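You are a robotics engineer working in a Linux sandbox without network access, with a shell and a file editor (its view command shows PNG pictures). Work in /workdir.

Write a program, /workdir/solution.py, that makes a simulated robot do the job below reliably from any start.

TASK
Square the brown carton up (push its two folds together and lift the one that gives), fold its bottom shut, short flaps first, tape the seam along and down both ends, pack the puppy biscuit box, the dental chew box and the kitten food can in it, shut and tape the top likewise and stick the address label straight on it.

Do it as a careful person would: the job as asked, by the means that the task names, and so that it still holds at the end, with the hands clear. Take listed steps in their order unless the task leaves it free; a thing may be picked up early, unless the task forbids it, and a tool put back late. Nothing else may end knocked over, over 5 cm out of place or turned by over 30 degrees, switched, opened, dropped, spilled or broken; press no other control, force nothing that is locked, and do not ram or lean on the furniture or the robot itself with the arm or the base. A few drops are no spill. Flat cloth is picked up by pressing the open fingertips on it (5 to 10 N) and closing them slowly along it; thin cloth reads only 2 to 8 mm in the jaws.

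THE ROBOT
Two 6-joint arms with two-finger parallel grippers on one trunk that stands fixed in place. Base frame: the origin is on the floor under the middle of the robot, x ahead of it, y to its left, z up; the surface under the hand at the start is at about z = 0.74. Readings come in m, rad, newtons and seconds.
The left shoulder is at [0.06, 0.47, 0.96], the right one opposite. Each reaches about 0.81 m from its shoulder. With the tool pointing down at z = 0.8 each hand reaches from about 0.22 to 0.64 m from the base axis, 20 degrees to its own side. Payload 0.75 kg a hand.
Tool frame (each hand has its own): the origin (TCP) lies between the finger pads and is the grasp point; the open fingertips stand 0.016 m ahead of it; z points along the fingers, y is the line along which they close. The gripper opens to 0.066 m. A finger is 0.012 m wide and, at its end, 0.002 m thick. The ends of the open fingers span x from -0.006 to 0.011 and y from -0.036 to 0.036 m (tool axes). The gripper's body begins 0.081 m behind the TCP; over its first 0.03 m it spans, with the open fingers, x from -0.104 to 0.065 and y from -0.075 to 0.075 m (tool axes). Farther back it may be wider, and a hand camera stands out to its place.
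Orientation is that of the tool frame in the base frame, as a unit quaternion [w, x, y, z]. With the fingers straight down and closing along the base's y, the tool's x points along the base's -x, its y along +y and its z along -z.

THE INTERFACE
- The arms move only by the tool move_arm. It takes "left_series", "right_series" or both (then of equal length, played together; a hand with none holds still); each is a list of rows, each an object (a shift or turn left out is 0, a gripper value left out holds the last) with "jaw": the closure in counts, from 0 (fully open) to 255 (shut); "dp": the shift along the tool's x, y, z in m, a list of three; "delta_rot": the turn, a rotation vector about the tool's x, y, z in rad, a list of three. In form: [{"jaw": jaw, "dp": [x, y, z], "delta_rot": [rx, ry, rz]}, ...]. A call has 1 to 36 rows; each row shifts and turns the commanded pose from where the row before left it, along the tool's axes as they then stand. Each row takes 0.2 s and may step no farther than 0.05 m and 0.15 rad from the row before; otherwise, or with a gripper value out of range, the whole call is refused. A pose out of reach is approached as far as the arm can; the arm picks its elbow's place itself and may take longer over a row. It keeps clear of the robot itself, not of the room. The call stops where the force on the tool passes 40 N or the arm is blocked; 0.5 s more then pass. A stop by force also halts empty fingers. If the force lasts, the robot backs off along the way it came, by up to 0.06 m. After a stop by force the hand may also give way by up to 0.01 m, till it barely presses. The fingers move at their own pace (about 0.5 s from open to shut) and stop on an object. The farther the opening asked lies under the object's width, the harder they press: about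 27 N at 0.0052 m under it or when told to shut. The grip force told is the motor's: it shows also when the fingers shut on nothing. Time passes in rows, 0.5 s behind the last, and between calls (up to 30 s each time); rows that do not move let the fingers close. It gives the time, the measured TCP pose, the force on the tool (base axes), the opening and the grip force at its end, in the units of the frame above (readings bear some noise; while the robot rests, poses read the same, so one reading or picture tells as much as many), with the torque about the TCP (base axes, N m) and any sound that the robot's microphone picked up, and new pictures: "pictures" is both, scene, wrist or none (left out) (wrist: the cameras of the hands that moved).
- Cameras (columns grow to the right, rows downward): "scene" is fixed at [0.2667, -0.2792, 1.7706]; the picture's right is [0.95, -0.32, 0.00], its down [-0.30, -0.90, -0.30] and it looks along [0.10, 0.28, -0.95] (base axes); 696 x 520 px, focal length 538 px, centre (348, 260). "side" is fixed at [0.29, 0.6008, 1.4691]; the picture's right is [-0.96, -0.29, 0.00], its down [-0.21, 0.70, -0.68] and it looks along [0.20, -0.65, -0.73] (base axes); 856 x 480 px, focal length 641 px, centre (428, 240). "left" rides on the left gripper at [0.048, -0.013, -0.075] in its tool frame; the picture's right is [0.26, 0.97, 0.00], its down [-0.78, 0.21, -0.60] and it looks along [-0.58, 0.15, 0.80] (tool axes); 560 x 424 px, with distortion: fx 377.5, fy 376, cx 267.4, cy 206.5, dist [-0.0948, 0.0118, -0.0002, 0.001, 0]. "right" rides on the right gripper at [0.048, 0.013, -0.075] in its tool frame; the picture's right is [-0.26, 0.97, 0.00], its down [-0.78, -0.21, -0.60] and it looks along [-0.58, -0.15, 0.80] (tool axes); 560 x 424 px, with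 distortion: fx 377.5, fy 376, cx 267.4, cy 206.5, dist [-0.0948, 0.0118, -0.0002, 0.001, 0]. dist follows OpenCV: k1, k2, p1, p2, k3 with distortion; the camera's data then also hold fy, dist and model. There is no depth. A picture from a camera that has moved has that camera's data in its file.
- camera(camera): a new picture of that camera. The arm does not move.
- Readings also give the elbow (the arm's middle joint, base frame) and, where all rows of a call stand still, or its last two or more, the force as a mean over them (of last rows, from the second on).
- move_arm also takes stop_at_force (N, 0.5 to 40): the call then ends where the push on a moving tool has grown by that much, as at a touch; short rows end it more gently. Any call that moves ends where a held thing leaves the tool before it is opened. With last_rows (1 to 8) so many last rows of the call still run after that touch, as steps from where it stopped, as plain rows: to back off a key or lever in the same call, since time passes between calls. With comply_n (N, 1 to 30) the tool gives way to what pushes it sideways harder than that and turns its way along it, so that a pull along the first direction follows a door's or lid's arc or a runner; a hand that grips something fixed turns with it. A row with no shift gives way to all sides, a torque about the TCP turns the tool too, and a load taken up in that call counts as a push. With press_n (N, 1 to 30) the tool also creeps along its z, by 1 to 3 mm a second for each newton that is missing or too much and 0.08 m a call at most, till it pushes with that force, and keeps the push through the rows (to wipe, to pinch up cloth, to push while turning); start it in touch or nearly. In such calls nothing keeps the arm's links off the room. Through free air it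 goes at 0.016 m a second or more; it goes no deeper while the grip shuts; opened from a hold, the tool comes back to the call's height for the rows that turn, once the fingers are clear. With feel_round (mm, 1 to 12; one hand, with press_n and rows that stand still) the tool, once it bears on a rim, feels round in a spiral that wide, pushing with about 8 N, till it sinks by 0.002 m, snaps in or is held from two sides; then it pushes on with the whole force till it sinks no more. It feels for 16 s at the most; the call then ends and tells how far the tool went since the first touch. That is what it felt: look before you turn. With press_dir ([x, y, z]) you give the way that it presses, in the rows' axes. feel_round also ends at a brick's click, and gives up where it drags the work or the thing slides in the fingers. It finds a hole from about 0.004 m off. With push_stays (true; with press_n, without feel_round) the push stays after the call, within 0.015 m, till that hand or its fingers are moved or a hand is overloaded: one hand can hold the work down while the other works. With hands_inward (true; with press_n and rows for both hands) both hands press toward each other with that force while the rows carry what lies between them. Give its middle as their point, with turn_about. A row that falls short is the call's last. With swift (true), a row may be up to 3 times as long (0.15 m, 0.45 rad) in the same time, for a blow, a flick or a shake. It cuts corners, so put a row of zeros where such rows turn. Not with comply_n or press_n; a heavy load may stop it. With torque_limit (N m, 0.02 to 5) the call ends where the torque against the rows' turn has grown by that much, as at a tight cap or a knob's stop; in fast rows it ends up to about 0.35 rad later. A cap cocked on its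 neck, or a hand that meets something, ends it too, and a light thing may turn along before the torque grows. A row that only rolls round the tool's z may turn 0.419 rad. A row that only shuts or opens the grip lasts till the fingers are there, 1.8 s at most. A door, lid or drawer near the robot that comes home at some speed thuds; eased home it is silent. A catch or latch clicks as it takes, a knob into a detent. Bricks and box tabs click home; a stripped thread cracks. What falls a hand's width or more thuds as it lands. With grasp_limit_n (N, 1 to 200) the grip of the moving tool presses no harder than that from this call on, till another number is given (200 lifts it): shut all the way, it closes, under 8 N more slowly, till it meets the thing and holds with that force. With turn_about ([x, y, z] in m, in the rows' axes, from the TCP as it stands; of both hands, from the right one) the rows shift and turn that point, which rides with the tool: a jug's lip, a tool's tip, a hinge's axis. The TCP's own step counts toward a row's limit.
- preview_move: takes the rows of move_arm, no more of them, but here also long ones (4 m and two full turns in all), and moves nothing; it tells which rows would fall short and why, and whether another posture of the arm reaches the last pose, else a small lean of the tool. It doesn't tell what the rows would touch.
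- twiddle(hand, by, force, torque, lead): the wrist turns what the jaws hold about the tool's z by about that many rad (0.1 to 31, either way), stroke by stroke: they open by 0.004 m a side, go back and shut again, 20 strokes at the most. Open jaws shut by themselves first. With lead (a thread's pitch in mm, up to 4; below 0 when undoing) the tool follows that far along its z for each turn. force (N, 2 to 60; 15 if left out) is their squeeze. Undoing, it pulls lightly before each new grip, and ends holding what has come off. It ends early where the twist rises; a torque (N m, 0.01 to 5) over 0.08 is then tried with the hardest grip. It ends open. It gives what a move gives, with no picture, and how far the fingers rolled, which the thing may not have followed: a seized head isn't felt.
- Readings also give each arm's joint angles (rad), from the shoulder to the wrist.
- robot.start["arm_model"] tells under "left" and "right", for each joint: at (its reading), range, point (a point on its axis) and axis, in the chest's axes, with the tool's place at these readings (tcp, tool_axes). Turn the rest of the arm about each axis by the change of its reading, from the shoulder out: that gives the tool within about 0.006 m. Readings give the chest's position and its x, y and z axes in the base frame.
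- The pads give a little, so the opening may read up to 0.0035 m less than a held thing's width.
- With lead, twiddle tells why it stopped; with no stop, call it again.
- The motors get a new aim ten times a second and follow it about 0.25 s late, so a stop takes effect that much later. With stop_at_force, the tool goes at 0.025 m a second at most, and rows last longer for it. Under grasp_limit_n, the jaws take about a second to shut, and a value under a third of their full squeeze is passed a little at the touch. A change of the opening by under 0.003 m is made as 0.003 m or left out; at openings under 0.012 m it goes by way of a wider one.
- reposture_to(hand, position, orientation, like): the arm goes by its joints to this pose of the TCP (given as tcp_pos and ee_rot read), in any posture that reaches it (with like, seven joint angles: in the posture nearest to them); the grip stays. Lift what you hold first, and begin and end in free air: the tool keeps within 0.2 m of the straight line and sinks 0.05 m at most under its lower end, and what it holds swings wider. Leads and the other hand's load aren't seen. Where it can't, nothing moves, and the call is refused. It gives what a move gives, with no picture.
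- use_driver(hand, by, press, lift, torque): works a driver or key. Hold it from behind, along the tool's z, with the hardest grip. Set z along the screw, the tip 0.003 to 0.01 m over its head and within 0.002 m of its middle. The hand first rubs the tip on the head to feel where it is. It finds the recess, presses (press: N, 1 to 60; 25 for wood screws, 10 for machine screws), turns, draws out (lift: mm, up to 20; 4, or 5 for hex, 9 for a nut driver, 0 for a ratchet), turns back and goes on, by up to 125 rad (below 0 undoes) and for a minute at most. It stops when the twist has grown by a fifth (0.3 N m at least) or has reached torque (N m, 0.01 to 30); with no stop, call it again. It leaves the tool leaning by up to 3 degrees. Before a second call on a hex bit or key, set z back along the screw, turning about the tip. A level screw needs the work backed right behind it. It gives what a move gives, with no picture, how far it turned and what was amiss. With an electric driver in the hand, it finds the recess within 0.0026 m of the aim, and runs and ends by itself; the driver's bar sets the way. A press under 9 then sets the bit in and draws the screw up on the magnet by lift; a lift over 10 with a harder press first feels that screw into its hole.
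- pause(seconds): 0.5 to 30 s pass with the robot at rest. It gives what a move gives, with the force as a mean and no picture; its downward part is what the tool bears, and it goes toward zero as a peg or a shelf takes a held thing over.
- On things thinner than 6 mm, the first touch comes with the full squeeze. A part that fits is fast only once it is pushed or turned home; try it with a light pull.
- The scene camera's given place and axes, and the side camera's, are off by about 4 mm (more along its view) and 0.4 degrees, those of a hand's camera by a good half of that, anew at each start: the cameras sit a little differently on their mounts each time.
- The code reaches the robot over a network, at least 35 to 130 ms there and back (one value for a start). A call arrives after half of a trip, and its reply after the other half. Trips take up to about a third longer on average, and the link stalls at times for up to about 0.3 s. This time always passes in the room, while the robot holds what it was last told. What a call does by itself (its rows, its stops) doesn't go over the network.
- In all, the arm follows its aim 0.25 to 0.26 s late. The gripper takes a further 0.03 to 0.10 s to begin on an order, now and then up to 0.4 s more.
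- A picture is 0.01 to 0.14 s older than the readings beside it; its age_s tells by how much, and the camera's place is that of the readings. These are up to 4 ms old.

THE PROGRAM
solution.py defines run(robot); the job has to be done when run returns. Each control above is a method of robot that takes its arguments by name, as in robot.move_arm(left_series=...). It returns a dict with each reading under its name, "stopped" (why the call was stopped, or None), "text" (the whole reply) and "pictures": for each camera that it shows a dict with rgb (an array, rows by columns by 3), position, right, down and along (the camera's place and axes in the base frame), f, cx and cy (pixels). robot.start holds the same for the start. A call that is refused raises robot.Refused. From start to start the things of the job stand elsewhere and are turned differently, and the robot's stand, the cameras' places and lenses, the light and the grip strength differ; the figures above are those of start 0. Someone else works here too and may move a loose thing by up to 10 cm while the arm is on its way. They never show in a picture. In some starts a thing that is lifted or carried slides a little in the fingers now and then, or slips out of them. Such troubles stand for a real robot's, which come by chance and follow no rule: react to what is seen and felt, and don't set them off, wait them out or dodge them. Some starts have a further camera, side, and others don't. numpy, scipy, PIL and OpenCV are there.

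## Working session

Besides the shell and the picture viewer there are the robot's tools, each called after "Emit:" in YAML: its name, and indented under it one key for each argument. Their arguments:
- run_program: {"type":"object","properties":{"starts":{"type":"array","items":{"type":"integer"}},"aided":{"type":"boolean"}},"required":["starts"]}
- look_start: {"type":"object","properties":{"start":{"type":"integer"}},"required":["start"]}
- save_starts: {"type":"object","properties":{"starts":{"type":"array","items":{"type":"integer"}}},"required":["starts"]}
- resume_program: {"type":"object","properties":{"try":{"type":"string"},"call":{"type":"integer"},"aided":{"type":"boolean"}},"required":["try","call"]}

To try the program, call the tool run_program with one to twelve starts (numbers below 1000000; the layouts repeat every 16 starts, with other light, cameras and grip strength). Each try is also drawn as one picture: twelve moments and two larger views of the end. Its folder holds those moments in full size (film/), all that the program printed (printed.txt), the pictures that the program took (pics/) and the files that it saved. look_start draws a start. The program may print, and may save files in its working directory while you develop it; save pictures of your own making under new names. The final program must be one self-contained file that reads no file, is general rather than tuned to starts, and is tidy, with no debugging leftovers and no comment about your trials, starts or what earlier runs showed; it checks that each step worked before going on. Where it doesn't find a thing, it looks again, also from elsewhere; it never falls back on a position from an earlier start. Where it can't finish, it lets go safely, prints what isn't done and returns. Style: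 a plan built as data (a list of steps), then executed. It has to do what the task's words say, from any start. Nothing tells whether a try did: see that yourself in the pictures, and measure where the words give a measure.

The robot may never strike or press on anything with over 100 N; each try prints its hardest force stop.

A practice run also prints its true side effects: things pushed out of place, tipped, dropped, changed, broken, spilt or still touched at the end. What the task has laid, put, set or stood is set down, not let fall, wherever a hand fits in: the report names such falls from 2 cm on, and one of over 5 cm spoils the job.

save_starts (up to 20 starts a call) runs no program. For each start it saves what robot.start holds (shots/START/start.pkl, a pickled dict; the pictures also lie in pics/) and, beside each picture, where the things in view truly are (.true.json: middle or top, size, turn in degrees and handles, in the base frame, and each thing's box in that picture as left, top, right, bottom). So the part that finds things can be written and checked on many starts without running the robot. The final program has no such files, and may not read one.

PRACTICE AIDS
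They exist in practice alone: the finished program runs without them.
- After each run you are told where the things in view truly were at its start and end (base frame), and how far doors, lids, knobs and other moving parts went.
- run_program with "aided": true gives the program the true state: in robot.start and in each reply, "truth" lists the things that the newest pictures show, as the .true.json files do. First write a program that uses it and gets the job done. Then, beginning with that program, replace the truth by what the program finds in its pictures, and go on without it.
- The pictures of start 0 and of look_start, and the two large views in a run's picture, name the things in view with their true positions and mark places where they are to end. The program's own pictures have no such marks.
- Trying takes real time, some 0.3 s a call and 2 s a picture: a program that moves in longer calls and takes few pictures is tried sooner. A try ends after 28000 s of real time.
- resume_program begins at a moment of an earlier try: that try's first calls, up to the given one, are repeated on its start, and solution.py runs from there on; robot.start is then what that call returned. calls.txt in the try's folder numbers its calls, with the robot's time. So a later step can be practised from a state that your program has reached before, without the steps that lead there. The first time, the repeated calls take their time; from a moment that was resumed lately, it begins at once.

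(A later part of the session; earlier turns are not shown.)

```bash
cd /workdir; cat src/f_scripts.py
```

```text
# ---------------------------------------------------------------- the scripts

LEFT, RIGHT, NO_PUSH = ("left",), ("right",), np.zeros(3)
GUN_HANGS, HANDLE_WIDTH = (49, 0.05, 0.016), 0.022
LABEL_BITE, LABEL_LANE = 0.011, 0.045


def holds(hand, width, name):
    """A check that the jaws have something of that width between them."""
    def check(robot):
        if not width - 0.007 < robot.arm[hand].width < width + 0.004:
            raise Failure(f"the {hand} hand has no proper hold of the {name}")
    return check


def arrived(hands, within, what):
    """A check that hands got to their goals."""
    def check(robot):
        if any(np.linalg.norm(robot.arm[hand].miss) > within for hand in hands):
            raise Failure(f"something is in the way of {what}")
    return check


def hinged(angle):
    """The direction from the hinge to the edge of the carton's wall that stands at an angle from lying flat."""
    return slant(-X, Z, angle)


@options(along=(0.02, 0, 0.035, -0.02, -0.035), tilt=(0, 15, 30), left_lean=(24, 15), right_lean=(27, 22),
         left_roll=(1, -1), right_roll=(1, -1), slide=(0.12, 0.09, 0.14))
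def squaring(carton, along, tilt, left_lean, right_lean, left_roll, right_roll, slide):
    """Push the flat carton's folds together, lift the right one over the top and bend the carton past square."""
    F = carton.frame
    ahead, a, c = F[:3, 0], LONG / 2, -LONG / 2 - WIDE

    def hand(point, lean, roll):
        return F @ tip(point + along * Y, rx(-rad(tilt)) @ aim(slant(-Z, X, lean), y=roll * X))

    def both(out, left_z, right_z):
        return dict(left=hand(vec(a + out, 0, left_z), -left_lean, left_roll),
                    right=hand(vec(c - out, 0, right_z), right_lean, right_roll))

    def slid(angle):
        return -np.interp(angle, (30, 72), (0, slide))

    def left(angle, back=0.0):
        T = hand(vec(a + slid(angle), 0, 0.0025), -np.interp(angle, (45, 78), (left_lean, 44)), left_roll)
        return T @ pose(-back * Z)

    def right(angle, back=0.0):
        fold = vec(-a - BOARD + slid(angle), 0, BOARD) + (WIDE + 0.001) * hinged(angle)
        lean = np.interp(angle, (30, 60, 90, 130), (right_lean, 45, 45, 31))
        return hand(fold, lean, right_roll) @ pose(-back * Z)

    def lifted(robot):
        if (robot.right.miss - robot.left.miss) @ ahead > 0.02:
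            raise Failure("the carton's fold did not come up")

    return [dict(both(0.012, 0.08, 0.08), travel=True, jaws=dict(left=OPEN, right=OPEN)),
            dict(both(0.009, 0.06, 0.06), jaws=dict(left=SHUT, right=SHUT), dwell=2),
            dict(both(0.009, 0.02, 0.02), speed=0.012, feel=HANDS),
            dict(both(0.009, 0.001, 0.001), push=dict(left=-3 * Z, right=-3 * Z), speed=0.005, feel=HANDS),
            dict(both(0.0025, 0.0015, 0.008), push=dict(right=NO_PUSH), speed=0.003),
            dict(push=dict(left=-12 * ahead - 3 * Z, right=12 * ahead), dwell=2),
            dict(right=[right(angle) for angle in (6, 12, 20, 30)], speed=0.005, check=lifted),
            dict(left=[left(angle) for angle in (40, 50, 60, 72)], right=[right(angle) for angle in (40, 50, 60, 72)],
                 push=dict(left=-2 * ahead - Z, right=2 * ahead - Z / 2), speed=0.008),
            dict(left=[left(angle) for angle in (82, 90)], right=[right(angle) for angle in (82, 90, 96)],
                 push=dict(left=-ahead, right=ahead - 6 * Z), speed=0.008),
            dict(left=[left(90, 0.04), left(90, 0.12), shifted(left(90, 0.16), 0.1 * Z)], push=dict(left=NO_PUSH)),
            dict(right=[right(angle) for angle in (105, 115, 124, 133)], push=dict(right=-4 * Z), speed=0.008, dwell=8),
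            dict(right=[right(angle) for angle in (122, 110, 98, 90)], push=dict(right=-Z), speed=0.008),
            dict(right=right(84, 0.06), push=dict(right=NO_PUSH), speed=0.015)]


@options(tilt=(0, 15, 30), roll=(1, -1), lean=(25, 10, 40))
def racking(carton, peak, tilt, roll, lean):
    """Lean the lying tube's walls over to a peak angle and back, by a finger on its top."""
    F, now = carton.frame, 180 - deg(carton.state[3])

    def right(angle, up=0.0):
        point = vec(0.015 - LONG / 2, 0, 2 * BOARD + up) + WIDE * hinged(angle)
        return F @ tip(point, rx(-rad(tilt)) @ aim(slant(-Z, X, lean), y=roll * X))

    return [dict(right=right(now, 0.05), travel=True, jaws=dict(right=SHUT)),
            dict(right=right(now), push=dict(right=-7 * Z), speed=0.01, feel=RIGHT),
            dict(right=[right(angle) for angle in np.linspace(now, peak, 6)], speed=0.008, dwell=8),
            dict(right=[right(angle) for angle in np.linspace(peak, 90, 5)], push=dict(right=-3 * Z), speed=0.008),
            dict(right=right(90, 0.06), push=dict(right=NO_PUSH), speed=0.015)]


def tumbling(carton, start, half, angle, end, squeeze, opening, roll, tilts, left_roll):
    """Squeeze the carton between the hands and turn it about the line between them.

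    The open right hand drives, the shut left one is a pivot. start is the frame midway between them, with y to the
    left; end is the frame of the carton's middle when it is set down, with y to the left.
    """
    middle = apply(inv(start), carton.body(carton.state)[:3, 3])
    end = end @ pose(-ry(angle) @ middle - 0.002 * Z)
    own, high = apply(inv(start), skin(carton.parts, 0.05)), TABLE + 0.187

    def hands(done, z=None, out=0.0):
        M = between(start, end, done)
        M[2, 3] = M[2, 3] if z is None else z
        turned = rad(roll) + angle * done
        tilt = rad(np.interp(done, (0, 1), tilts[1:])) * math.cos(turned) ** 2
        return dict(left=M @ tip((half + out) * Y, aim(slant(-Y, -Z, tilts[0]), x=-Z) @ rz(rad(left_roll))),
                    right=M @ tip(-(half + out) * Y, rx(-tilt) @ ry(turned) @ aim(Y, x=-Z)))

    def carrying(done, z=None):
        M = between(start, end, done)
        across = squeeze * M[:3, 1]
        sweep = apply(shifted(M, 0 if z is None else (z - M[2, 3]) * Z) @ pose(R=ry(angle * done)), own)
        return dict(hands(done, z), push=dict(left=-across, right=across), sweep=sweep, speed=0.012, turn=0.12)

    return [dict(hands(0, start[2, 3] + 0.08, 0.04), travel=True, jaws=dict(left=SHUT, right=opening)),
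            dict(hands(0, out=0.015), feel=HANDS),
            dict(hands(0), speed=0.005),
            dict(push=carrying(0)["push"], dwell=1, feel=HANDS),
            *[carrying(done, high) for done in np.linspace(0, 1, round(abs(angle) / 0.26) + 1)],
            dict(carrying(1), speed=0.01, dwell=1),
            dict(hands(1, out=0.02), push=dict(left=NO_PUSH, right=NO_PUSH), speed=0.008, may_stop=True),
            dict(hands(1, end[2, 3] + 0.1, 0.04))]


@options(x=(0.40, 0.42, 0.38, 0.44, 0.36), y=(-0.16, -0.14, -0.18, -0.12, -0.2, -0.1, -0.23), yaw=(0, -10, 10),
         roll=(0, -15, 15, 180, -195, 165), left_tilt=(10, 20, 30), right_tilt=(8, 15, 0), left_roll=(0, 40, -40))
def standing_up(carton, x, y, yaw, roll, left_tilt, right_tilt, left_roll):
    """Stand the lying tube on its top flaps."""
    start = pose(carton.body(carton.state)[:3, 3] + 0.015 * Z, rz(carton.state[2] - math.pi / 2))
    end = shifted(spot(x, y, rad(yaw)), (FLAP + LONG_HINGE) * Z)
    return tumbling(carton, start, LONG / 2 + BOARD, math.pi / 2, end, 5, 0.05, roll, (left_tilt, right_tilt, 0),
                    left_roll)


@options(x=(0.40, 0.42, 0.38, 0.44, 0.36), y=(-0.25, -0.22, -0.19, -0.16, -0.13), yaw=(0, -10, 10, -20, 20),
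         way=((1, 14), (-1, -14), (1, -166), (-1, 166)), left_tilt=(10, 20, 30), first_tilt=(8, 15, 22),
         last_tilt=(15, 22, 8), left_roll=(0, 40, -40))
def turning_over(carton, x, y, yaw, way, left_tilt, first_tilt, last_tilt, left_roll):
    """Turn the carton end over end on to its taped bottom."""
    start = shifted(carton.frame, (carton.middle - 0.032) * Z)
    end = shifted(spot(x, y, rad(yaw)), (LONG_HINGE + BOARD / 2) * Z)
    return tumbling(carton, start, WIDE / 2 + BOARD, way[0] * math.pi, end, 10, OPEN, way[1],
                    (left_tilt, first_tilt, last_tilt), left_roll)


@options(flap=(3, 1), roll=(1, -1), along=(0, -0.04, 0.04), lean=(0, -20, 20), bow=(0, -0.03, -0.06, 0.03))
def shifting(carton, goal, flap, roll, along, lean, bow):
    """Pinch an upright long flap and slide the carton to a goal frame."""
    K, side = carton.frame, 2 - flap
    point = vec(along, side * (WIDE + BOARD) / 2, carton.middle + LONG_HINGE)
    grip = pose(point + (FLAP - 0.022) * slant(Z, -side * Y, deg(carton.state[4 + flap])),
                aim(slant(-Z, X, lean), y=roll * Y))
    own = apply(inv(K), skin(carton.parts, 0.05))
    frames = [shifted(between(K, goal, done), bow * math.sin(math.pi * done) * Y) for done in np.linspace(0, 1, 7)[1:]]
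    return [dict(right=shifted(K @ grip, 0.06 * Z), travel=True, jaws=dict(right=0.045)),
            dict(right=K @ grip, speed=0.012, check=arrived(RIGHT, 0.012, "pinching the flap")),
            dict(jaws=dict(right=SHUT), dwell=3),
            *[dict(right=T @ grip, sweep=apply(T, own), speed=0.012, turn=0.07) for T in frames],
            dict(dwell=1),
            dict(jaws=dict(right=0.045), dwell=3, may_stop=True),
            dict(right=shifted(goal @ grip, 0.06 * Z))]


@options(left_short_roll=(1, -1), right_short_roll=(1, -1), short_lean=(0, 8, -8))
def folding_short_flaps(carton, left_short_roll, right_short_roll, short_lean):
    """Bend both short flaps in at once, far enough for them to stay nearly flat."""
    K, rolls = carton.frame, dict(left=left_short_roll, right=right_short_roll)
    peak = 130 if carton.stance == "on flaps" else 125

    def both(angle, force=0.0, out=0.0):
        leg = dict(push={}, speed=0.007)
        for hand, flap in (("left", 2), ("right", 0)):
            inward, at = SIDE[hand] * X, max(angle, deg(carton.state[4 + flap]))
            hinge, face = (carton.middle + SHORT_HINGE) * Z - inward * (LONG + BOARD) / 2, slant(-inward, Z, at)
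            lean = np.interp(at, (0, 90, 130), (50, 36, 28)) + short_lean
            leg[hand] = K @ tip(hinge + 0.066 * slant(Z, inward, at) + (BOARD + out) * face,
                                aim(slant(-Z, inward, lean), x=rolls[hand] * inward))
            leg["push"][hand] = -force * K[:3, :3] @ face
        return leg

    return [dict(both(-20, out=0.04), travel=True, jaws=dict(left=SHUT, right=SHUT)),
            dict(both(-20, out=0.012), speed=0.012, feel=HANDS),
            *[both(angle, np.interp(angle, (0, 8, 30), (0, 2.5, 6))) for angle in (0, 8, 16, 30, 45, 60, 75, 90, 105, 118)],
            dict(both(peak, 6), dwell=6),
            both(110, 2.5), both(90), both(70),
            dict(both(60, out=0.04), speed=0.02)]


@options(left_swivel=(0, -15, 15, -30, 30), right_swivel=(0, 15, -15, 30, -30), press_lean=(30, 15, 0),
         press_swivel=(0, 30, -30))
def folding_long_flaps(carton, left_swivel, right_swivel, press_lean, press_swivel):
    """Fold the long flaps down by their edges, so that the carton does not slide. The short flaps, which would jam
    the first one, are pressed flat meanwhile. The right hand stays on its flap."""
    K, swivels = carton.frame, dict(left=left_swivel, right=right_swivel)

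    def edges(hands, angle, pitch, force, back, up=0.0):
        """The fingers' flank lies on the flap's edge, back from their tips; below 0 the tips lie on the flap."""
        leg = dict(push={}, speed=0.006)
        for hand in hands:
            inward, flap = -SIDE[hand] * Y, 2 - SIDE[hand]
            at = max(angle, deg(carton.state[4 + flap]))
            edge = vec(-SIDE[hand] * 0.022, 0, carton.middle + LONG_HINGE - 0.001 + up + 0.002 * math.sin(rad(at)))
            edge += FLAP * slant(Z, inward, at) - inward * ((WIDE + BOARD) / 2 - min(back, 0))
            R = rz(rad(swivels[hand])) @ aim(slant(inward, -Z, pitch), x=-Z)
            leg[hand] = K @ pose(edge - R @ vec(0.003 + 0.32 * max(back, 0), 0, TIP - max(back, 0)), R)
            leg["push"][hand] = force * K[:3, :3] @ slant(-Z, inward, max(18 - pitch, 0))
        return leg

    def press(end, z, force=0.0):
        R = rz(rad(press_swivel)) @ aim(slant(-Z, Y, press_lean), x=Y)
        return dict(right=K @ tip([end * 0.055, -0.025, carton.middle + SHORT_HINGE + z], R), push=dict(right=-force * Z))

    over = 0.018 + FLAP * math.cos(min(carton.state[4], carton.state[6], math.pi / 2))
    return [dict(edges(LEFT, -20, 4, 0, 0.025, 0.04), right=press(-1, 0.12)["right"], travel=True,
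                 jaws=dict(left=SHUT, right=SHUT)),
            dict(edges(LEFT, -20, 4, 0, 0.025, 0.012), speed=0.012, feel=LEFT),
            edges(LEFT, -20, 4, 6, 0.025), edges(LEFT, 12, 4, 12, 0.025), edges(LEFT, 24, 4, 14, 0.025),
            press(-1, over), press(1, over), dict(press(1, -0.009, 4), speed=0.005, dwell=1),
            dict(press(1, over), speed=0.01), press(-1, over), dict(press(-1, -0.009, 4), speed=0.005, dwell=1),
            edges(LEFT, 35, 4, 10, 0.025), edges(LEFT, 45, 4, 8, 0.025),
            press(-1, 0.12),
            edges(LEFT, 55, 20, 7, 0.012),
            dict(edges(RIGHT, -20, 4, 0, 0.025, 0.04), travel=True),
            dict(edges(RIGHT, -20, 4, 0, 0.025, 0.012), speed=0.012, feel=RIGHT),
            *[edges(RIGHT, *row) for row in ((-20, 4, 6, 0.025), (12, 4, 12, 0.025), (24, 4, 11, 0.025),
                                             (35, 4, 10, 0.025), (45, 4, 8, 0.02), (55, 20, 7, 0.012))],
            edges(HANDS, 65, 30, 6, 0.005), edges(HANDS, 78, 38, 6, -0.007),
            dict(edges(HANDS, 90, 45, 7, -0.018), dwell=6, check=arrived(HANDS, 0.014, "the long flaps")),
            dict(left=K[:3, :3] @ vec(0, 0.06, 0.09), push=dict(left=NO_PUSH, right=-12 * Z), speed=0.012)]


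@options(hold_roll=(1, -1), hold_pitch=(45, 55, 38), hold_swivel=(0, -15, 15))
def holding_shut(carton, hold_roll, hold_pitch, hold_swivel):
    """Take both long flaps over from the right hand with the open left one, at the near end of the seam."""
    def left(z, force=0.0):
        R = rz(rad(hold_swivel)) @ aim(slant(X, -Z, hold_pitch), x=hold_roll * Z)
        return dict(left=carton.frame @ tip([-0.09, 0.003 + min(z / 4, 0.012), carton.top + 0.002 + z], R),
                    push=dict(left=-force * Z), speed=0.005)

    return [dict(left(0.1), travel=True, jaws=dict(left=OPEN)),
            dict(left(0.055), speed=0.012, feel=LEFT),
            left(0.033, 2), left(0.018, 5), left(0, 7),
            dict(left(0, 20), dwell=1, feel=LEFT, check=arrived(LEFT, 0.015, "holding the flaps shut")),
            dict(right=carton.frame[:3, :3] @ vec(0, -0.02, 0.05), push=dict(right=NO_PUSH), speed=0.01)]


def gun_grip(lean=40, along=0.056, height=0.02, swivel=0):
    """The tool's pose in the gun's frame."""
    return pose([along, 0, height], rz(rad(swivel)) @ aim(slant(-Z, X, lean), x=X))


@options(swivel=(0, 5, -5, 10, -10, 15, -15))
def taking_the_gun(gun, swivel):
    T = gun.frame @ gun_grip(swivel=swivel)
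    held = holds("right", HANDLE_WIDTH, gun.name)
    return [dict(right=shifted(T, 0.09 * Z), travel=True, jaws=dict(right=OPEN)),
            dict(right=shifted(T, 0.04 * Z), jaws=dict(right=0.046), speed=0.015, feel=RIGHT),
            dict(right=T, speed=0.01, check=arrived(RIGHT, 0.012, "the gun's handle")),
            dict(jaws=dict(right=SHUT), dwell=5, check=held),
            dict(right=shifted(T, 0.01 * Z), load=dict(right=Load(gun, gun_grip(), 0.45)), speed=0.005),
            dict(right=shifted(T, 0.04 * Z), load=dict(right=Load(gun, gun_grip())), speed=0.005, dwell=3),
            dict(right=shifted(T, 0.1 * Z), load=dict(right=Load(gun, gun_grip(*GUN_HANGS))), speed=0.012, check=held)]


@options(swivel=(0, 5, -5, 10, -10, 15, -15))
def laying_the_gun_down(gun, swivel):
    T = gun.frame @ gun_grip(swivel=swivel)
    return [dict(right=shifted(T, 0.1 * Z), travel=True),
            dict(right=shifted(T, 0.05 * Z), speed=0.012),
            dict(right=shifted(T, 0.012 * Z), load=dict(right=Load(gun, gun_grip(), 0.45)), speed=0.005),
            dict(right=T, load=dict(right=Load()), speed=0.005, dwell=1),
            dict(jaws=dict(right=0.046), dwell=3, may_stop=True),
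            dict(right=shifted(T, 0.08 * Z))]


@options(last_lead=(72, 62, 55, 48), aside_swivel=(-55, -35, -75), aside_roll=(-1, 1), rise=(0.03, 0.06, 0.09))
def taping(carton, gun, grip, last_lead, aside_swivel, aside_roll, rise):
    """Roll the gun up the far wall, along the seam and down the near wall, and draw it off till the tape parts.
    The left hand, which holds the flaps, moves aside half way."""
    K, end, top = carton.frame, LONG / 2 + BOARD, carton.top - 0.001

    def roller(x, z, lead, normal=90, force=0.0, out=0.0, **more):
        """The roller touches the point x, z from the direction normal; the handle is ahead of it by the lead angle."""
        face, R = slant(X, Z, normal), ry(-rad(lead)) @ np.column_stack([-Z, X, -Y])
        centre = vec(x, 0, z) + (ROLLER_RADIUS + out) * face
        return dict(dict(right=K @ pose(centre - R @ ROLLER, R) @ grip, push=dict(right=-force * K[:3, :3] @ face),
                         speed=0.005, turn=0.05), **more)

    def aside(up, out=0.0):
        return K @ tip([-0.03 - out, 0.066 + out, top + 0.002 + up], aim(rz(rad(aside_swivel)) @ X - Z, x=aside_roll * Z))

    def sticks(robot):
        if "rip" not in robot.heard:
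            raise Failure("the tape did not stick to the carton")

    low = top - TAPE_TAIL
    return [roller(end, top + 0.02, 0, 0, out=0.04, travel=True, load=dict(right=Load(gun, grip, touch=ROLLER))),
            roller(end, low, -6, 0, out=0.012, speed=0.01, feel=RIGHT),
            roller(end, low, -6, 0, 5, feel=RIGHT),
            *[roller(end, z, -6, 0, 5, feel=RIGHT) for z in np.linspace(low, top - 0.012, 4)[1:]],
            roller(end, top - 0.004, -6, 0, 5, check=sticks),
            *[roller(end, top, normal / 4 - 6, normal, 4) for normal in (25, 50, 70)],
            *[roller(x, top, lead, 90, 8, feel=RIGHT) for x, lead in
              ((0.115, 16), (0.1, 21), (0.075, 22), (0.045, 22), (0.015, 22), (-0.015, 22))],
            dict(left=K[:3, :3] @ vec(-0.015, 0, 0.035), push=dict(left=NO_PUSH), speed=0.008),
            dict(left=aside(0.07, 0.04), travel=True, jaws=dict(left=SHUT)),
            dict(left=aside(0.025)),
            dict(left=aside(0), push=dict(left=-8 * Z), speed=0.008),
            dict(push=dict(left=-20 * Z), feel=LEFT),
            *[roller(x, top, min(lead, last_lead), 90, 8, feel=RIGHT) for x, lead in
              ((-0.045, 22), (-0.07, 26), (-0.09, 32), (-0.105, 40), (-0.118, 48))],
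            *[roller(-end, top, np.interp(normal, (90, 170), (48, last_lead)), normal, 5) for normal in (110, 135, 160)],
            *[roller(-end, z, last_lead, 180, 5, feel=RIGHT) for z in np.linspace(top - 0.004, low - 0.005, 5)],
            roller(-end, low - 0.005, last_lead, 180, out=0.01),
            roller(-end, low + rise / 2, 30, 180, out=0.05, turn=0.08),
            roller(-end, low + rise, 20, 180, out=0.105, dwell=2),
            dict(left=0.06 * Z, right=0.06 * Z, push=dict(left=NO_PUSH), speed=0.012)]


def good_grip(good, turn, pitch, along=0.0):
    """The tool's pose in the frame of a box or can that it holds across its width."""
    return pose([along, 0, good.size[2] - 0.007], rz(rad(turn)) @ aim(slant(-Z, X, pitch), y=Y))


def carrying_over(good, hand, grip, goal, over):
    """Take a box or can, carry it to a height over a goal frame and set it down there."""
    start, end, width = good.frame @ grip, goal @ grip, good.size[1]
    held = holds(hand, width, good.name)
    return [{hand: shifted(start, 0.075 * Z), "travel": True, "jaws": {hand: OPEN}},
            {hand: shifted(start, 0.035 * Z), "speed": 0.015, "feel": (hand,)},
            {hand: start, "speed": 0.01, "check": arrived((hand,), 0.012, f"the {good.name}")},
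            {"jaws": {hand: SHUT}, "dwell": 6, "check": held},
            {hand: 0.08 * Z, "load": {hand: Load(good, grip)}, "speed": 0.015, "check": held},
            {hand: shifted(end, over * Z), "travel": True, "feel": (hand,), "check": held},
            {hand: shifted(end, over / 2 * Z), "speed": 0.015, "check": arrived((hand,), 0.014, f"the {good.name}")},
            {hand: end, "speed": 0.012, "dwell": 1, "check": arrived((hand,), 0.014, f"the {good.name}")},
            {"jaws": {hand: min(OPEN, width + 0.012)}, "load": {hand: Load()}, "dwell": 3, "may_stop": True},
            {hand: (over + 0.02) * Z, "speed": 0.018}]


TURNS = (0, 180, 90, -90, 45, -45, 135, -135)


@options(turn=TURNS, pitch=(0, 15, -15, 28, -28), x=(0.34, 0.36, 0.32, 0.38, 0.3, 0.41),
         y=(-0.04, -0.06, -0.02, -0.08, 0.0), yaw=tuple(range(0, 360, 30)))
def passing_over(good, turn, pitch, x, y, yaw):
    """Set a box or can down with the left hand where the right one can take it."""
    goal = spot(x, y, rad(yaw))
    room = [drum(0, 0, 0.085, (0.11, 0.13))] + good.own
    return [*carrying_over(good, "left", good_grip(good, turn, pitch), shifted(goal, -0.001 * Z), 0.06),
            dict(sweep=apply(goal, skin(room, 0.04)))]


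@options(turn=TURNS, end=(0, 180), roll=(18, 22, 14, 26), pitch=(0, 10, -10, 20, -20), along=(0, 0.015, -0.015),
         aside=(0, 0.005, -0.005))
def packing(good, carton, turn, end, roll, pitch, along, aside):
    """Set a box or can down in its slot. The hand leans over to the middle, as it only just fits between the flaps."""
    x, y = good.slot
    lean = rx(math.copysign(rad(roll), y))
    slot = pose([x, y + aside, 2 * BOARD + 0.002 + good.size[1] / 2 * math.sin(rad(roll))], lean @ rz(rad(end - turn)))
    grip = good_grip(good, turn, pitch, along if good.period else 0)
    return carrying_over(good, "right", grip, carton.frame @ slot, 0.21)


@options(roll=(1, -1), pitch=(30, 25, 36))
def labelling(label, carton, roll, pitch):
    """Peel the label off its feeder by the end that stands over, and lay it beside the seam, far end first."""
    R, back, K = aim(slant(X, -Z, pitch), y=roll * Z), -label.frame[:3, 0], carton.frame
    grip = tip([LABEL_BITE - LABEL_LENGTH / 2, 0, FEEDER_HEIGHT], R)
    hanging = Thing(label.name, [block((-0.045, 0.04), (-0.04, 0.04), (0, FEEDER_HEIGHT))], 0, mass=0)

    def left(x, z):
        return K @ tip([x + LABEL_BITE - LABEL_LENGTH / 2, LABEL_LANE, carton.top + z], R)

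    return [dict(left=shifted(label.frame @ grip, 0.05 * back + 0.06 * Z), travel=True, jaws=dict(left=OPEN)),
            dict(left=shifted(label.frame @ grip, 0.03 * back), jaws=dict(left=0.03), speed=0.015, feel=LEFT),
            dict(left=label.frame @ grip, speed=0.008),
            dict(jaws=dict(left=SHUT), dwell=5),
            *[dict(left=away * back + up * Z, speed=0.005) for away, up in ((0.015, 0.03), (0.02, 0.03), (0.06, 0.08))],
            dict(left=left(0.007, 0.12), travel=True, load=dict(left=Load(hanging, grip)), feel=LEFT),
            dict(left=left(0.007, 0.09), load=dict(left=Load()), speed=0.01, feel=LEFT),
            dict(left=[left(0.007, 0.06), left(0.002, 0.04), left(0, 0.025), left(0, 0.014)], speed=0.005)]


@options(right_roll=(1, -1), right_lean=(15, 5, 25), left_roll=(1, -1), left_lean=(35, 25, 45))
def smoothing(carton, right_roll, right_lean, left_roll, left_lean):
    """Pin the laid label, let it go and stroke it down from the middle to each end while the other hand holds."""
    axes = dict(left=aim(slant(-Z, X, left_lean), y=left_roll * Y), right=aim(slant(-Z, -X, right_lean), y=right_roll * Y))
    K = carton.frame

    def at(hand, x, z, force=0.0, **more):
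        return {hand: K @ tip([x, LABEL_LANE, carton.top + z], axes[hand]), "push": {hand: -force * Z}, "speed": 0.008,
                **more}

    def strokes(hand):
        middle, end = SIDE[hand] * 0.004, -SIDE[hand] * 0.05
        return [leg for opening in (0.018, 0.052) for leg in (
            at(hand, middle, 0.015, jaws={hand: opening}, dwell=1), at(hand, middle, 0.001, 4), at(hand, end, 0.001, 4),
            at(hand, end, 0.015))]

    return [at("right", 0.045, 0.07, travel=True, jaws=dict(right=0.03)),
            at("right", 0.045, 0.02, feel=RIGHT), at("right", 0.045, 0.001, 12, feel=RIGHT),
            dict(jaws=dict(left=0.008), dwell=3, may_stop=True),
            dict(left=K[:3, :3] @ vec(-0.035, 0, 0.01), speed=0.004, may_stop=True),
            dict(left=K[:3, :3] @ vec(-0.04, 0, 0.06)),
            at("left", -0.01, 0.06, travel=True), at("left", 0, 0.02, feel=LEFT), *strokes("left"),
            at("left", -0.045, 0.001, 12, feel=LEFT), at("right", 0.045, 0.015), *strokes("right"),
            dict(left=0.07 * Z, right=0.07 * Z, push=dict(left=NO_PUSH), speed=0.012)]
```

```bash
cd /workdir; cat build.py dev/hooks.py dev/dry.py dev/off.py dev/x1.py dev/t2.py dev/t1.py dev/lay.py; cat show.sh last.sh; ls runs | tail -12; nproc
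```

```text
#!/usr/bin/env python3
"""build.py [final] [last=k] [from=run:step] [keep] [extra.py]"""
import sys,glob,pickle,zlib,base64
A=sys.argv[1:]; s=''.join(open(f).read() for f in sorted(glob.glob('/workdir/src/*.py')))
if 'final' not in A:
    s+=open('/workdir/dev/hooks.py').read()
    for a in A:
        if a.startswith('last='): s+=f'LAST = {a[5:]}\n'
        if a=='keep': s+='KEEP = True\n'
        if a.startswith('from='):
            r,k=a[5:].split(':'); S=pickle.load(open(f'/workdir/runs/{r}/state.pkl','rb'))[int(k)]
            s+=f'FIRST, STATE0 = {k}, {base64.b64encode(zlib.compress(pickle.dumps(S)))!r}\n'; print('resume',r,'call',S['n'])
        if a.endswith('.py'): s+=open(a).read()
compile(s,'solution.py','exec'); open('/workdir/solution.py','w').write(s)


# ======== development hooks
import pickle, builtins, time, zlib, base64, traceback
np.set_printoptions(suppress=True, precision=3, linewidth=220)
_log = open('log.txt', 'w')
def print(*a, **k):
    builtins.print(*a, file=_log, **k); _log.flush()
def mm(v): return str(np.round(1000 * np.asarray(v)).astype(int).tolist()).replace(' ', '')
def ints(v): return str(np.round(np.asarray(v)).astype(int).tolist()).replace(' ', '')
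class Link:
    def __init__(s, robot, n=0): s._r = robot; s.start = robot.start; s.n = n; s.Refused = robot.Refused; s.last = robot.start; s.truth = {}; s.t = 0; s.seen = {}; s.sounds = []
    def __getattr__(s, name):
        f = getattr(s._r, name)
        def call(**k):
            r = f(**k); s.n += 1; s.t = r.get('time', s.t)
            if name != 'camera': s.truth = {}; s.last = r
            s.truth.update({t['name']: t for t in r.get('truth', [])})
            for n, t in s.truth.items():
                if 'centre' in t and not n.startswith('brown carton'):
                    c = vec(*t['centre'])
                    if n in s.seen and np.linalg.norm(c - s.seen[n]) > 0.012 and c[2] < 0.79 and s.seen[n][2] < 0.79: print(f'   MOVED [{s.n}] {n} {mm(s.seen[n])}->{mm(c)}')
                    s.seen[n] = c
            for l in r['text'].split('\n'):
                if name != 'camera' and ':' in l and not any(w in l.split(':')[0] for w in ('time','tcp_pos','ee_rot','wrist_force','moment','width','finger_force','joint angles','elbow','chest','allow a turn','stops so far','mean force','truth')):
                    if l.startswith('heard'): s.sounds.append(l[7:40])
                    else: print('   TXT', s.n, l[:150])
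            return r
        return call
def carton_truth(T):
    o = ''
    if 'brown carton' in T: c = T['brown carton']; o = f"C{mm(c['centre'])} y{c['yaw']:.0f} t{c['tilt']} "
    w = [t['now'] for n, t in sorted(T.items()) if n.startswith('brown carton') and n.endswith('wall') and 'now' in t and 'back' not in n]
    if w: o += f'wall={w[0]:.0f} '
    for n, t in sorted(T.items()):
        if n.startswith('brown carton') and n.endswith('flap') and abs(t['now']) > 2.5: o += ''.join(w[0] for w in n.split()[2:4]) + f"={t['now']:.0f} "
    return o
def versus(job, thing):
    T = job.robot.link.truth
    if thing.name == 'brown carton':
        P = np.array([p.T[:3, 3] for p in thing.parts]); d = []
        for n, t in T.items():
            if n == 'brown carton' or n.startswith('brown carton') and n.endswith('wall'): e = P[::3] - t['centre']; d.append(e[np.linalg.norm(e, axis=1).argmin()])
        o = f'{mm(thing.state[:2])} {ints(deg(thing.state[2:]))}'
        if d: o += f' err{mm(np.mean(d, 0))}'
        if 'brown carton' in T: o += f" {wrap(deg(thing.state[2]) - T['brown carton']['yaw'], 90):.1f}"
        return o + ' | ' + carton_truth(T)
    t = T.get('red tape gun' if 'gun' in thing.name else thing.name); o = f'{mm(thing.state[:2])} {deg(thing.state[2]):.0f}'
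    if t is None: return o
    c = t['handles'][0] if 'gun' in thing.name else t['centre']
    return o + f" err{mm(thing.state[:2] - c[:2])} {wrap(deg(thing.state[2]) - t['yaw'], 90):.1f} z{c[2]} t{t.get('tilt')}"
JOB = []
_refine, _locate, _weigh, _move, _find, _survey = refine, locate, Job.weigh, Robot.move, Job.find, Job.survey
QS = []
def refine(*a):
    r = _refine(*a); QS.append(r[1:]); return r
def locate(thing, views, *a, **k):
    QS.clear(); ok = _locate(thing, views, *a, **k); j = JOB[0]
    print(f"  see[{j.robot.link.n}] {thing.name[:12]} q{max(QS)[1]:.2f}/{len(QS)} " + (versus(j, thing) if ok else 'NOT FOUND ' + carton_truth(j.robot.link.truth)))
    if KEEP or not ok: pickle.dump(dict(views=[{k: x for k, x in v.__dict__.items() if k != 'maps'} for v in views], truth=j.robot.link.truth, name=thing.name, state=snapshot(j)), open(f'look{j.robot.link.n}.pkl', 'wb'))
    return ok
def weigh(s, write, choices, *a, **k):
    c, v = _weigh(s, write, choices, *a, **k)
    print(f"  plan {getattr(write, 'func', write).__name__} {c:.1f}", ' '.join(f'{n}:{x}' for n, x in v.items() if x != choices[n][0])); return c, v
def move(s, *legs, **k):
    try: return _move(s, *legs, **k)
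    finally:
        if legs[0].get('speed') != 1:
            L = s.link; hs = [h for h in HANDS if s.arm[h].push.any() or any(h in l or h in l.get('jaws', ()) for l in legs)]
            g = L.truth.get('red tape gun')
            print(f"   .[{L.n}]", ' '.join(f"{h[0]}{mm(apply(s.arm[h].goal, s.arm[h].load.touch))} m{mm(s.arm[h].miss)} F{ints(L.last[h + '_wrist_force'])} w{1000 * s.arm[h].width:.0f}" for h in hs), carton_truth(L.truth), ','.join(L.sounds)); L.sounds.clear()
Job.weigh, Robot.move = weigh, move
def snapshot(job):
    return dict(things=[{k: v for k, v in t.__dict__.items() if k != 'own'} for t in [job.carton, job.gun, job.label] + job.goods], names=[t.name for t in job.things], edge=job.edge,
                arms={h: {k: v for k, v in a.__dict__.items() if k != 'load'} for h, a in job.robot.arm.items()}, trim=job.eyes.trim, mount=job.eyes.mount, fixed=job.eyes.fixed, n=job.robot.link.n)
def restore(job, S):
    for t, d in zip([job.carton, job.gun, job.label] + job.goods, S['things']): t.__dict__.update({k: v for k, v in d.items() if k not in ('slot', 'sure', 'mass', 'centre')})
    job.things = [t for t in job.things if t.name in S['names']]; job.edge = S['edge']; job.furnish()
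    for h in HANDS: job.robot.arm[h].__dict__.update(S['arms'][h])
    job.eyes.trim, job.eyes.mount, job.eyes.fixed = S['trim'], S['mount'], S['fixed']
KEEP, FIRST, LAST, STATE0 = False, 0, 99, None
def run(robot):
    S = pickle.loads(zlib.decompress(base64.b64decode(STATE0))) if STATE0 else None
    link = Link(robot, S['n'] if S else 0)
    if S:
        pics = {c: dict(rgb=np.zeros((4, 4, 3)), right=X, down=Y, along=Z, position=Z, f=1, cx=1, cy=1) for c in HANDS}
        link.start = dict(robot.start, pictures=pics)
    job = Job(link); JOB.append(job); states = {}
    if S: restore(job, S)
    try:
        for k, step in enumerate(PLAN):
            if not FIRST <= k <= LAST: continue
            if k: states[k] = pickle.loads(pickle.dumps(snapshot(job))); pickle.dump(states, open('state.pkl', 'wb'))
            print(f'STEP {k} {step.what} [{link.n}] t={link.t}')
            if not carry_out(job, step): print('NOT DONE', step.what); break
        else:
            states[min(LAST, len(PLAN) - 1) + 1] = snapshot(job); pickle.dump(states, open('state.pkl', 'wb')); print('ALL DONE')
    except Exception:
        print(traceback.format_exc()[-1500:])
    print(f'END [{link.n}] t={link.t}')
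"""dry.py layouts... : run the plan on the kinematic mock, with the finder stubbed"""
exec(open('/workdir/dev/off.py').read())
sys.path.insert(0,'/workdir/dev'); from lay import truth
import os
def setup(n):
    m=Mock(n); job=Job(m); T=truth(n); c=T['brown carton']
    job.carton.state=vec(*c['centre'][:2],rad(c['yaw']+180),rad(178),0,0,0,0)
    for g in job.goods: t=T[g.name]; g.state=vec(*t['centre'][:2],rad(t['yaw']))
    t=T['address label']; job.label.state=vec(*t['centre'][:2],rad(t['yaw']+90))
    f=f'/tmp/gun{n}.pkl'
    if not os.path.exists(f):
        V=[View(k,d) for k,d in m.start['pictures'].items()]; job.gun.sure=0.2
        locate(job.gun,V,[],vec(0.38,-0.45,0),(0.17,0.22),0.8); pickle.dump(job.gun.state,open(f,'wb'))
    job.gun.state=pickle.load(open(f,'rb'))
    job.edge=0.225 if n in (2,3,6,10,12) else 0.275; job.furnish()
    for h in HANDS: job.robot.anchor(h)
    return m,job
Job.find=lambda s,*a,**k: True
Eyes.shoot=lambda s,c: None
measure_grip=lambda job: gun_grip(49,0.05,0.016)
def holds(*a): return lambda r: None
def arrived(*a): return lambda r: None
_p=Job.perform
Job.perform=lambda s,script: _p(s,[{k:v for k,v in l.items() if k not in('check','feel')} for l in script])
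_rd=Mock.reading
def rd(s): r=_rd(s); r['text']='rip snap'; return r
Mock.reading=rd
_w=Job.weigh; OUT=[]
def w(s,write,choices,*a,**k):
    t=time.time(); c,v=_w(s,write,choices,*a,**k); name=getattr(write,'func',write).__name__
    OUT.append(f"{name[:14]}={c:.1f}"+(f"({time.time()-t:.0f}s)" if time.time()-t>3 else '')+('['+' '.join(f'{n[:9]}:{x}' for n,x in v.items() if x!=choices[n][0])+']' if VERB or c>3 else '')+('\n        '+explain(s,write(**v),*a)+'\n       ' if c>LIM else '')); return c,v
Job.weigh=w
def explain(job,script,touched,room=0.025,top=6,lim=0.5):
    "labelled worst margins of a script"
    named=[('furn',p) for p in job.furniture]+[(t.name[:7],p) for t in job.things if t not in touched and all(t is not a.load.thing for a in job.robot.arm.values()) for p in t.parts]
    solid=Solid([p for _,p in named]); arms=job.robot.arm; L={}
    def note(i,what,m,raw): 
        if m<L.get((i,what),(9,))[0]: L[(i,what)]=(m,raw)
    def near(P): d=solid.distances(P); return named[d.argmin()][0],d.min()
    stations={h:[(a.goal,a.push,a.opening)] for h,a in arms.items()}; joints={h:a.q for h,a in arms.items()}; loads={h:a.load for h,a in arms.items()}
    for i,leg in enumerate(script):
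        loads.update(leg.get('load',{}))
        if 'sweep' in leg:
            n,d=near(leg['sweep']); note(i,'sweep-'+n,(d+0.003)/room,d); rest=np.percentile(np.append(leg['sweep'][leg['sweep'][:,2]<TABLE+0.01,0],1),15)-job.edge; note(i,'edge',(rest+0.01)/0.03,rest)
        hands=[h for h in HANDS if h in leg]; stations={h:w[-1:] for h,w in stations.items()}; coarse=99 if 'travel' in leg else 1
        lay_out(stations,**{**motion(leg),'push':None,'dwell':0,'speed':0.05*coarse,'turn':0.3*coarse})
        for k in range(1,len(stations['left']) if hands else 0):
            for h in hands:
                T,_,o=stations[h][k]; last=joints[h]; joints[h],slack=solve(h,T); q=joints[h]; tips,body=arm_skin(h,q,o)
                m=np.concatenate([q-LIMITS[:,0],LIMITS[:,1]-q]); note(i,h[0]+('-reach' if slack<m.min()-1e-6 else f'-q{m.argmin()%6}'),slack/0.25,slack)
                note(i,h[0]+'-jump',(1.6*coarse-np.abs(q-last).max())/0.8,0)
                n,d=near(np.vstack([tips,apply(T,loads[h].skin)])); note(i,h[0]+'-tips-'+n,(d+0.008)/room,d)
                n,d=near(body); note(i,h[0]+'-body-'+n,(d+0.003)/room,d); d=body[:,2].min()-TABLE; note(i,h[0]+'-table',(d+0.003)/room,d)
            right=arm_parts('right',joints['right'],stations['right'][k][2])+placed(stations['right'][k][0],loads['right'].parts)
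            d=Solid(right).distances(np.vstack(arm_skin('left',joints['left'],stations['left'][k][2]))).min(); note(i,'arms',(d+0.005)/0.025,d)
    G={}
    for (i,w),(m,raw) in L.items():
        if m<lim: G.setdefault(w,[]).append((m,raw,i))
    return '; '.join(f"{w} {min(v)[1]:.3f}@{min(v)[2]}({min(x[2] for x in v)}-{max(x[2] for x in v)})" for w,v in sorted(G.items(),key=lambda kv:min(kv[1]))[:top])+f' /{len(script)}'
VERB='-v' in sys.argv; LIM=3
if __name__=='__main__':
  for n in [int(a) for a in sys.argv[1:] if a[0]!='-'] or range(16):
    m,job=setup(n); print('==',n,'gun',job.gun.state); t0=time.time()
    for st in PLAN[1:]:
        OUT.clear()
        try: st.act(job)
        except Failure as e: print('  FAIL',st.what,e,' '.join(OUT)); break
        o=[x for x in OUT if VERB or float(x.split('=')[1].split('(')[0].split('[')[0])>3]
        if o or VERB: print(f'  {st.what[:22]:22s} t={m.t:.0f}',' '.join(o))
    print('  end t',round(m.t),'calls',m.n,'cpu',round(time.time()-t0))
import glob,pickle,sys,time,json
for f in sorted(glob.glob('/workdir/src/*.py')): exec(compile(open(f).read(),f,'exec'))
np.set_printoptions(suppress=True,precision=3,linewidth=220)
class Fake:
    class Refused(Exception): pass
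    def __init__(s,start): s.start=start
def view_of(d):
    v=View.__new__(View); v.__dict__.update(d); v.maps={}; return v
class Mock:
    "kinematic stand-in for the robot"
    class Refused(Exception): pass
    def __init__(s,n):
        s.start=pickle.load(open(f'/workdir/shots/{n}/start.pkl','rb')); s.t=0; s.n=0; s.truth={}
        s.T={h:Arm(h,s.start).read_pose for h in HANDS}; s.w={h:OPEN for h in HANDS}; s.q={h:Arm(h,s.start).joints for h in HANDS}; s.A={h:Arm(h,s.start) for h in HANDS}
    def reading(s):
        r=dict(time=round(s.t,1),stopped=None,text='',pictures={}); s.n+=1
        for h in HANDS:
            q=solve(h,s.T[h])[0]; q=q-s.A[h].weight_lag(q); s.q[h]=q; T=forward(h,q)[0]; x,y,z,w=Rotation.from_matrix(T[:3,:3]).as_quat()
            r.update({h+'_tcp_pos':T[:3,3].tolist(),h+'_ee_rot':[w,x,y,z],h+'_joint angles':np.insert(q*MIRROR[h],2,0).tolist(),h+'_wrist_force':[0,0,0],h+'_width':s.w[h]})
        return r
    def move_arm(s,left_series,right_series,grasp_limit_n=0):
        assert 1<=len(left_series)==len(right_series)<=36
        for h,rows in zip(HANDS,(left_series,right_series)):
            for r in rows:
                json.dumps(r); assert np.linalg.norm(r['dp'])<=0.05 and np.linalg.norm(r['delta_rot'])<=0.15 and 0<=r['jaw']<=255
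                s.T[h]=s.T[h]@pose(r['dp'],rot(r['delta_rot'])); s.w[h]=OPEN*(1-r['jaw']/255)
        s.t+=0.2*len(left_series)+0.65; return s.reading()
    def reposture_to(s,hand,position,orientation,like):
        w,x,y,z=orientation; s.T[hand]=pose(position,Rotation.from_quat([x,y,z,w]).as_matrix()); s.t+=1; return s.reading()
    def camera(s,camera): s.n+=1; s.t+=0.1; return dict(text='',pictures={camera:s.start['pictures'][camera]})
def survey_of(run):
    d=pickle.load(open(f'/workdir/runs/{run}/views.pkl','rb')); r=Robot(Fake(d['start'])); e=Eyes(r); V=[view_of(v) for v in d['views']]
    for v in V:
        if v.camera in HANDS:
            for f in np.split(fingers(OPEN),2): v.hide(apply(v.T@inv(e.mount[v.camera]),np.vstack([f,f+0.004*X])),12)
    return r,e,V,d['truth']

def draw(v,parts,box=None,size=(420,320),others=()):
    im=v.rgb[...,::-1].copy(); S=Solid(parts); k,p,d=outline(S,v.T[:3,3]); P=np.einsum('nij,nj->ni',S.T[k,:3,:3],p)+S.T[k,:3,3]
    e=v.T[:3,3]; ok=Solid(parts+list(others)).entries(e,unit(P-e)).min(0)>np.linalg.norm(P-e,axis=1)-0.0006; px=v.project(P[ok])
    lo,hi=px.min(0)-20,px.max(0)+20; lo=np.maximum(lo,0); hi=np.minimum(hi,im.shape[1::-1]); s=min(np.array(size)/np.maximum(hi-lo,30))
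    im=cv2.warpAffine(im,np.array([[s,0,-lo[0]*s],[0,s,-lo[1]*s]]),size)
    for q in (px-lo)*s: cv2.circle(im,(int(round(q[0])),int(round(q[1]))),1,(255,255,0),-1)
    return im
def sheet(ims,cols,f='/workdir/v/m.png'):
    ims=list(ims); ims+=[ims[0]*0]*(-len(ims)%cols); cv2.imwrite(f,np.vstack([np.hstack(ims[i:i+cols]) for i in range(0,len(ims),cols)]))


def level(z, roll):
    return aim(z, x=roll * np.cross(Z, z))
def trial(job):
    carton, robot = job.carton, job.robot; link = robot.link
    a, c, w = LONG / 2, -LONG / 2 - WIDE, 0.04
    Robot.move = _move
    def plan(llean, ltilt, incl, lz, rlean, rz_, fork):
        F = carton.frame; ahead = F[:3, 0]
        def L(out, z):
            d = rx(-rad(ltilt)) @ slant(-Z, X, -llean)
            return F @ tip(vec(a + out, 0.0, z), aim(d, y=X) if incl else aim(d, x=np.cross(X if 0 else Z, d) * np.sign(np.cross(Z, d) @ aim(d, y=X)[:, 0])))
        def R(out, z):
            A = aim(slant(-Z, X, rlean), y=X)
            return F @ tip(vec(c - out, 0.0, z) + (w / 2 * A[:, 1] if fork else 0), A)
        return F, ahead, L, R
    first = True
    cases = [(24, 15, 0, 0, 22, z, 1) for z in (0.004, 0.007, 0.009, 0.011, 0.013)] + [(24, 15, 1, 0, 22, z, 1) for z in (0.007, 0.010)] + [(24, 15, 0, 0.002, 22, z, 1) for z in (0.004, 0.007, 0.010)] + [(32, 15, 0, 0, 22, z, 1) for z in (0.007, 0.010)]
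    for case in cases:
        F, ahead, L, R = plan(*case); lz, z = case[3], case[5]
        if first:
            job.perform([dict(left=L(0.012, 0.08), right=R(0.012, 0.08), travel=True, jaws=dict(left=OPEN, right=OPEN))]); job.find(carton, HANDS); F, ahead, L, R = plan(*case); first = False
        job.perform([dict(left=L(0.009, 0.02), right=R(0.009, 0.02), jaws=dict(left=SHUT, right=w), speed=0.012, dwell=2, feel=HANDS),
                     dict(left=L(0.009, 0.001), right=R(0.009, 0.001), push=dict(left=-3 * Z, right=-3 * Z), speed=0.005, feel=HANDS)])
        o = f'{case} off1 {mm(robot.left.offset)}{mm(robot.right.offset)} '
        job.perform([dict(dwell=1, feel=HANDS)])
        o += f'off2 {mm(robot.left.offset)}{mm(robot.right.offset)} '
        job.perform([dict(left=L(0.009, 0.001 + lz), right=R(0.009, 0.001 + z), push=dict(right=NO_PUSH, left=NO_PUSH if lz else -2 * Z), speed=0.004),
                     dict(left=L(0.002, 0.001 + lz), right=R(0.0, 0.001 + z), speed=0.003),
                     dict(push=dict(left=-12 * ahead - (0 if lz else 2) * Z, right=12 * ahead), dwell=1)])
        o += f'\n    sq {mm(robot.left.miss)}{mm(robot.right.miss)} {carton_truth(link.truth)}'
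        if (robot.right.miss - robot.left.miss) @ ahead < 0.02:
            for f in (12, 18, 24, 30):
                job.perform([dict(right=R(0, 0.016 + z), push=dict(left=-f * ahead - (0 if lz else 2) * Z, right=f * ahead), speed=0.004, dwell=1)])
                T = link.truth; wall = [t['now'] for n, t in T.items() if n.endswith('left wall') or n.endswith('right wall')]
                o += f' | F{f} {wall[:1]}'
                if wall and wall[0] > 5: break
            o += f' {mm(robot.left.miss)}{mm(robot.right.miss)}'
        print(o)
        job.perform([dict(right=R(0, 0.001 + z), push=dict(left=-4 * ahead, right=4 * ahead), speed=0.004), dict(push=dict(left=NO_PUSH, right=NO_PUSH)),
                     dict(left=L(0.012, 0.004), right=R(0.012, z), speed=0.005, may_stop=True), dict(left=L(0.012, 0.07), right=R(0.012, 0.07), jaws=dict(left=OPEN, right=OPEN), dwell=2)])
        job.find(carton, HANDS)
PLAN[1:] = [Step('trial', trial, lambda job: True, 1)]
"""t2.py pickles... : perturb the believed state and see whether the finder recovers it"""
exec(open('/workdir/dev/off.py').read())
H=open('/workdir/dev/hooks.py').read()
exec(H[H.index('def mm'):H.index('class Link')]); exec(H[H.index('def carton_truth'):H.index('JOB = []')]); exec(H[H.index('def snapshot'):H.index('KEEP, FIRST')])
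def load(f):
    d=pickle.load(open(f,'rb')); job=Job(Mock(0))
    if d['state']['things'][2]['state'] is None: job.furnish=lambda:0
    restore(job,d['state']); job.robot.link.truth=d['truth']
    return job,[view_of(v) for v in d['views']],next(t for t in [job.carton,job.gun,job.label]+job.goods if t.name==d['name'])
if __name__=='__main__':
  N=int(sys.argv[1]); rng=np.random.default_rng(1)
  for f in sys.argv[2:]:
    job,V,th=load(f); s0=th.state.copy(); t=time.time(); ok=locate(th,V,job.parts(th)); print(f[5:],th.name[:8],len(V),ok,versus(job,th)[:110],f'{time.time()-t:.1f}s')
    if not ok: continue
    s1=th.state.copy(); o=''
    for k in range(N):
        th.state=s1.copy(); a=rng.uniform(0,6.28); th.state[:2]+=rng.uniform(0.02,0.1)*vec(math.cos(a),math.sin(a)); th.state[2]+=rng.normal()*0.2
        ok=locate(th,V,job.parts(th)); d=th.state-s1; o+=' -' if not ok else ' +' if np.abs(d[:2]).max()<0.004 else f' WRONG{mm(d[:2])}'
    if N: print('      ',o)
exec(open('/workdir/dev/off.py').read())
ims=[]
for n in (1,2,4,12):
    V,T,P=pickle.load(open(f'/tmp/cal{n}.pkl','rb')); V=[view_of(v) for v in V]
    c=Carton(); G=[Good('puppy biscuit box',(0.105,0.052,0.038),'orange+white',0.1),Good('dental chew box',(0.08,0.045,0.032),'green+white',0.1),Good('kitten food can',(0.056,0.056,0.038),'purple+white',0.1)]
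    jobs=[(c,vec(0.43,-0.1,rad(90),rad(178),0,0,0,0),(0.15,0.2),0.6),(gun(),vec(0.38,-0.45,0),(0.15,0.2),0.8),(label(),vec(0.55,0.12,0),(0.12,0.2),0.6)]+[(g,vec(0.42,0.12,0),(0.2,0.25),4) for g in G]
    print(n,'edge',table_edge(V))
    for th,near,reach,turn in jobs:
        t=time.time(); ok=locate(th,V,[],near,reach,turn); t=time.time()-t
        if not ok: print('  ',th.name,'NOT FOUND'); continue
        tr=T[th.name if th.name!='tape gun' else 'red tape gun']; c0=vec(*(tr['handles'][0] if 'gun' in th.name else tr['centre'])[:2]); y0=rad(tr['yaw']+(90 if 'label' in th.name else 0))
        bv=best_views(V,th.parts)
        print(f'   {th.name:18s} err',(1000*(th.state[:2]-c0)).round(1),round(deg(wrap(th.state[2]-y0,math.pi)),1),'q',np.round(agreement(th.shape,th.state,bv,[]),2),[round(agreement(th.shape,th.state,[v],[])[1],2).item() for v in bv],f'{t:.1f}s')
        if n==2 or (n==12 and th.name[0] in 'tba'): ims+=[draw(v,th.parts,size=(350,280)) for v in bv[:2 if n==2 else 1]]
sheet(ims,4)
import json,glob
def truth(n):
    T={}
    for f in sorted(glob.glob(f'/workdir/shots/{n}/pics/*.true.json')):
        t=json.load(open(f)); t=t if isinstance(t,list) else t.get('things',t)
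        for x in t: T[x['name']]=x
    return T
if __name__=='__main__':
  for n in range(16):
    T=truth(n); s=f'{n:2d} '
    for k,a in (('brown carton','C'),('puppy biscuit box','bis'),('dental chew box','chew'),('kitten food can','can'),('address label','lab'),('red tape gun','gun')):
        t=T.get(k)
        if t is None: s+=f'{a} -- '; continue
        c=t['handles'][0] if a=='gun' else t['centre']; s+=f"{a} {c[0]:.2f},{c[1]:.2f},{t['yaw']:.0f} "
    o=[(t['centre'][1],k,t['centre'][0],t['foot_top_z'][1]) for k,t in T.items() if 'foot_top_z' in t and not any(w in k for w in('carton','biscuit','chew box','food can','label','tape gun')) and t['centre'][1]<0.36]
    print(s,'|',' '.join(f'{k[:9]}({x:.2f},{y:.2f},{z:.2f})' for y,k,x,z in sorted(o)[:3]))
#!/bin/sh
# show.sh n cols scale [crop] : log and last n pictures of the last run
cd /workdir; d=$(./last.sh); cat $d/log.txt; rm -f v/m.png
[ "$1" -gt 0 ] && ./mont.py v/m.png $2 $3 $(ls $d/pics/*.png | grep -v /000_ | tail -$1 | sed "/side/s/\$/$4/") 2>/dev/null; true
#!/bin/sh
ls -d /workdir/runs/* | sort | tail -1
087_start6
087_start8
088_start1
088_start12
088_start2
088_start4
089_start0
089_start2
089_start3
089_start7
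090_start0
090_start3
2
```

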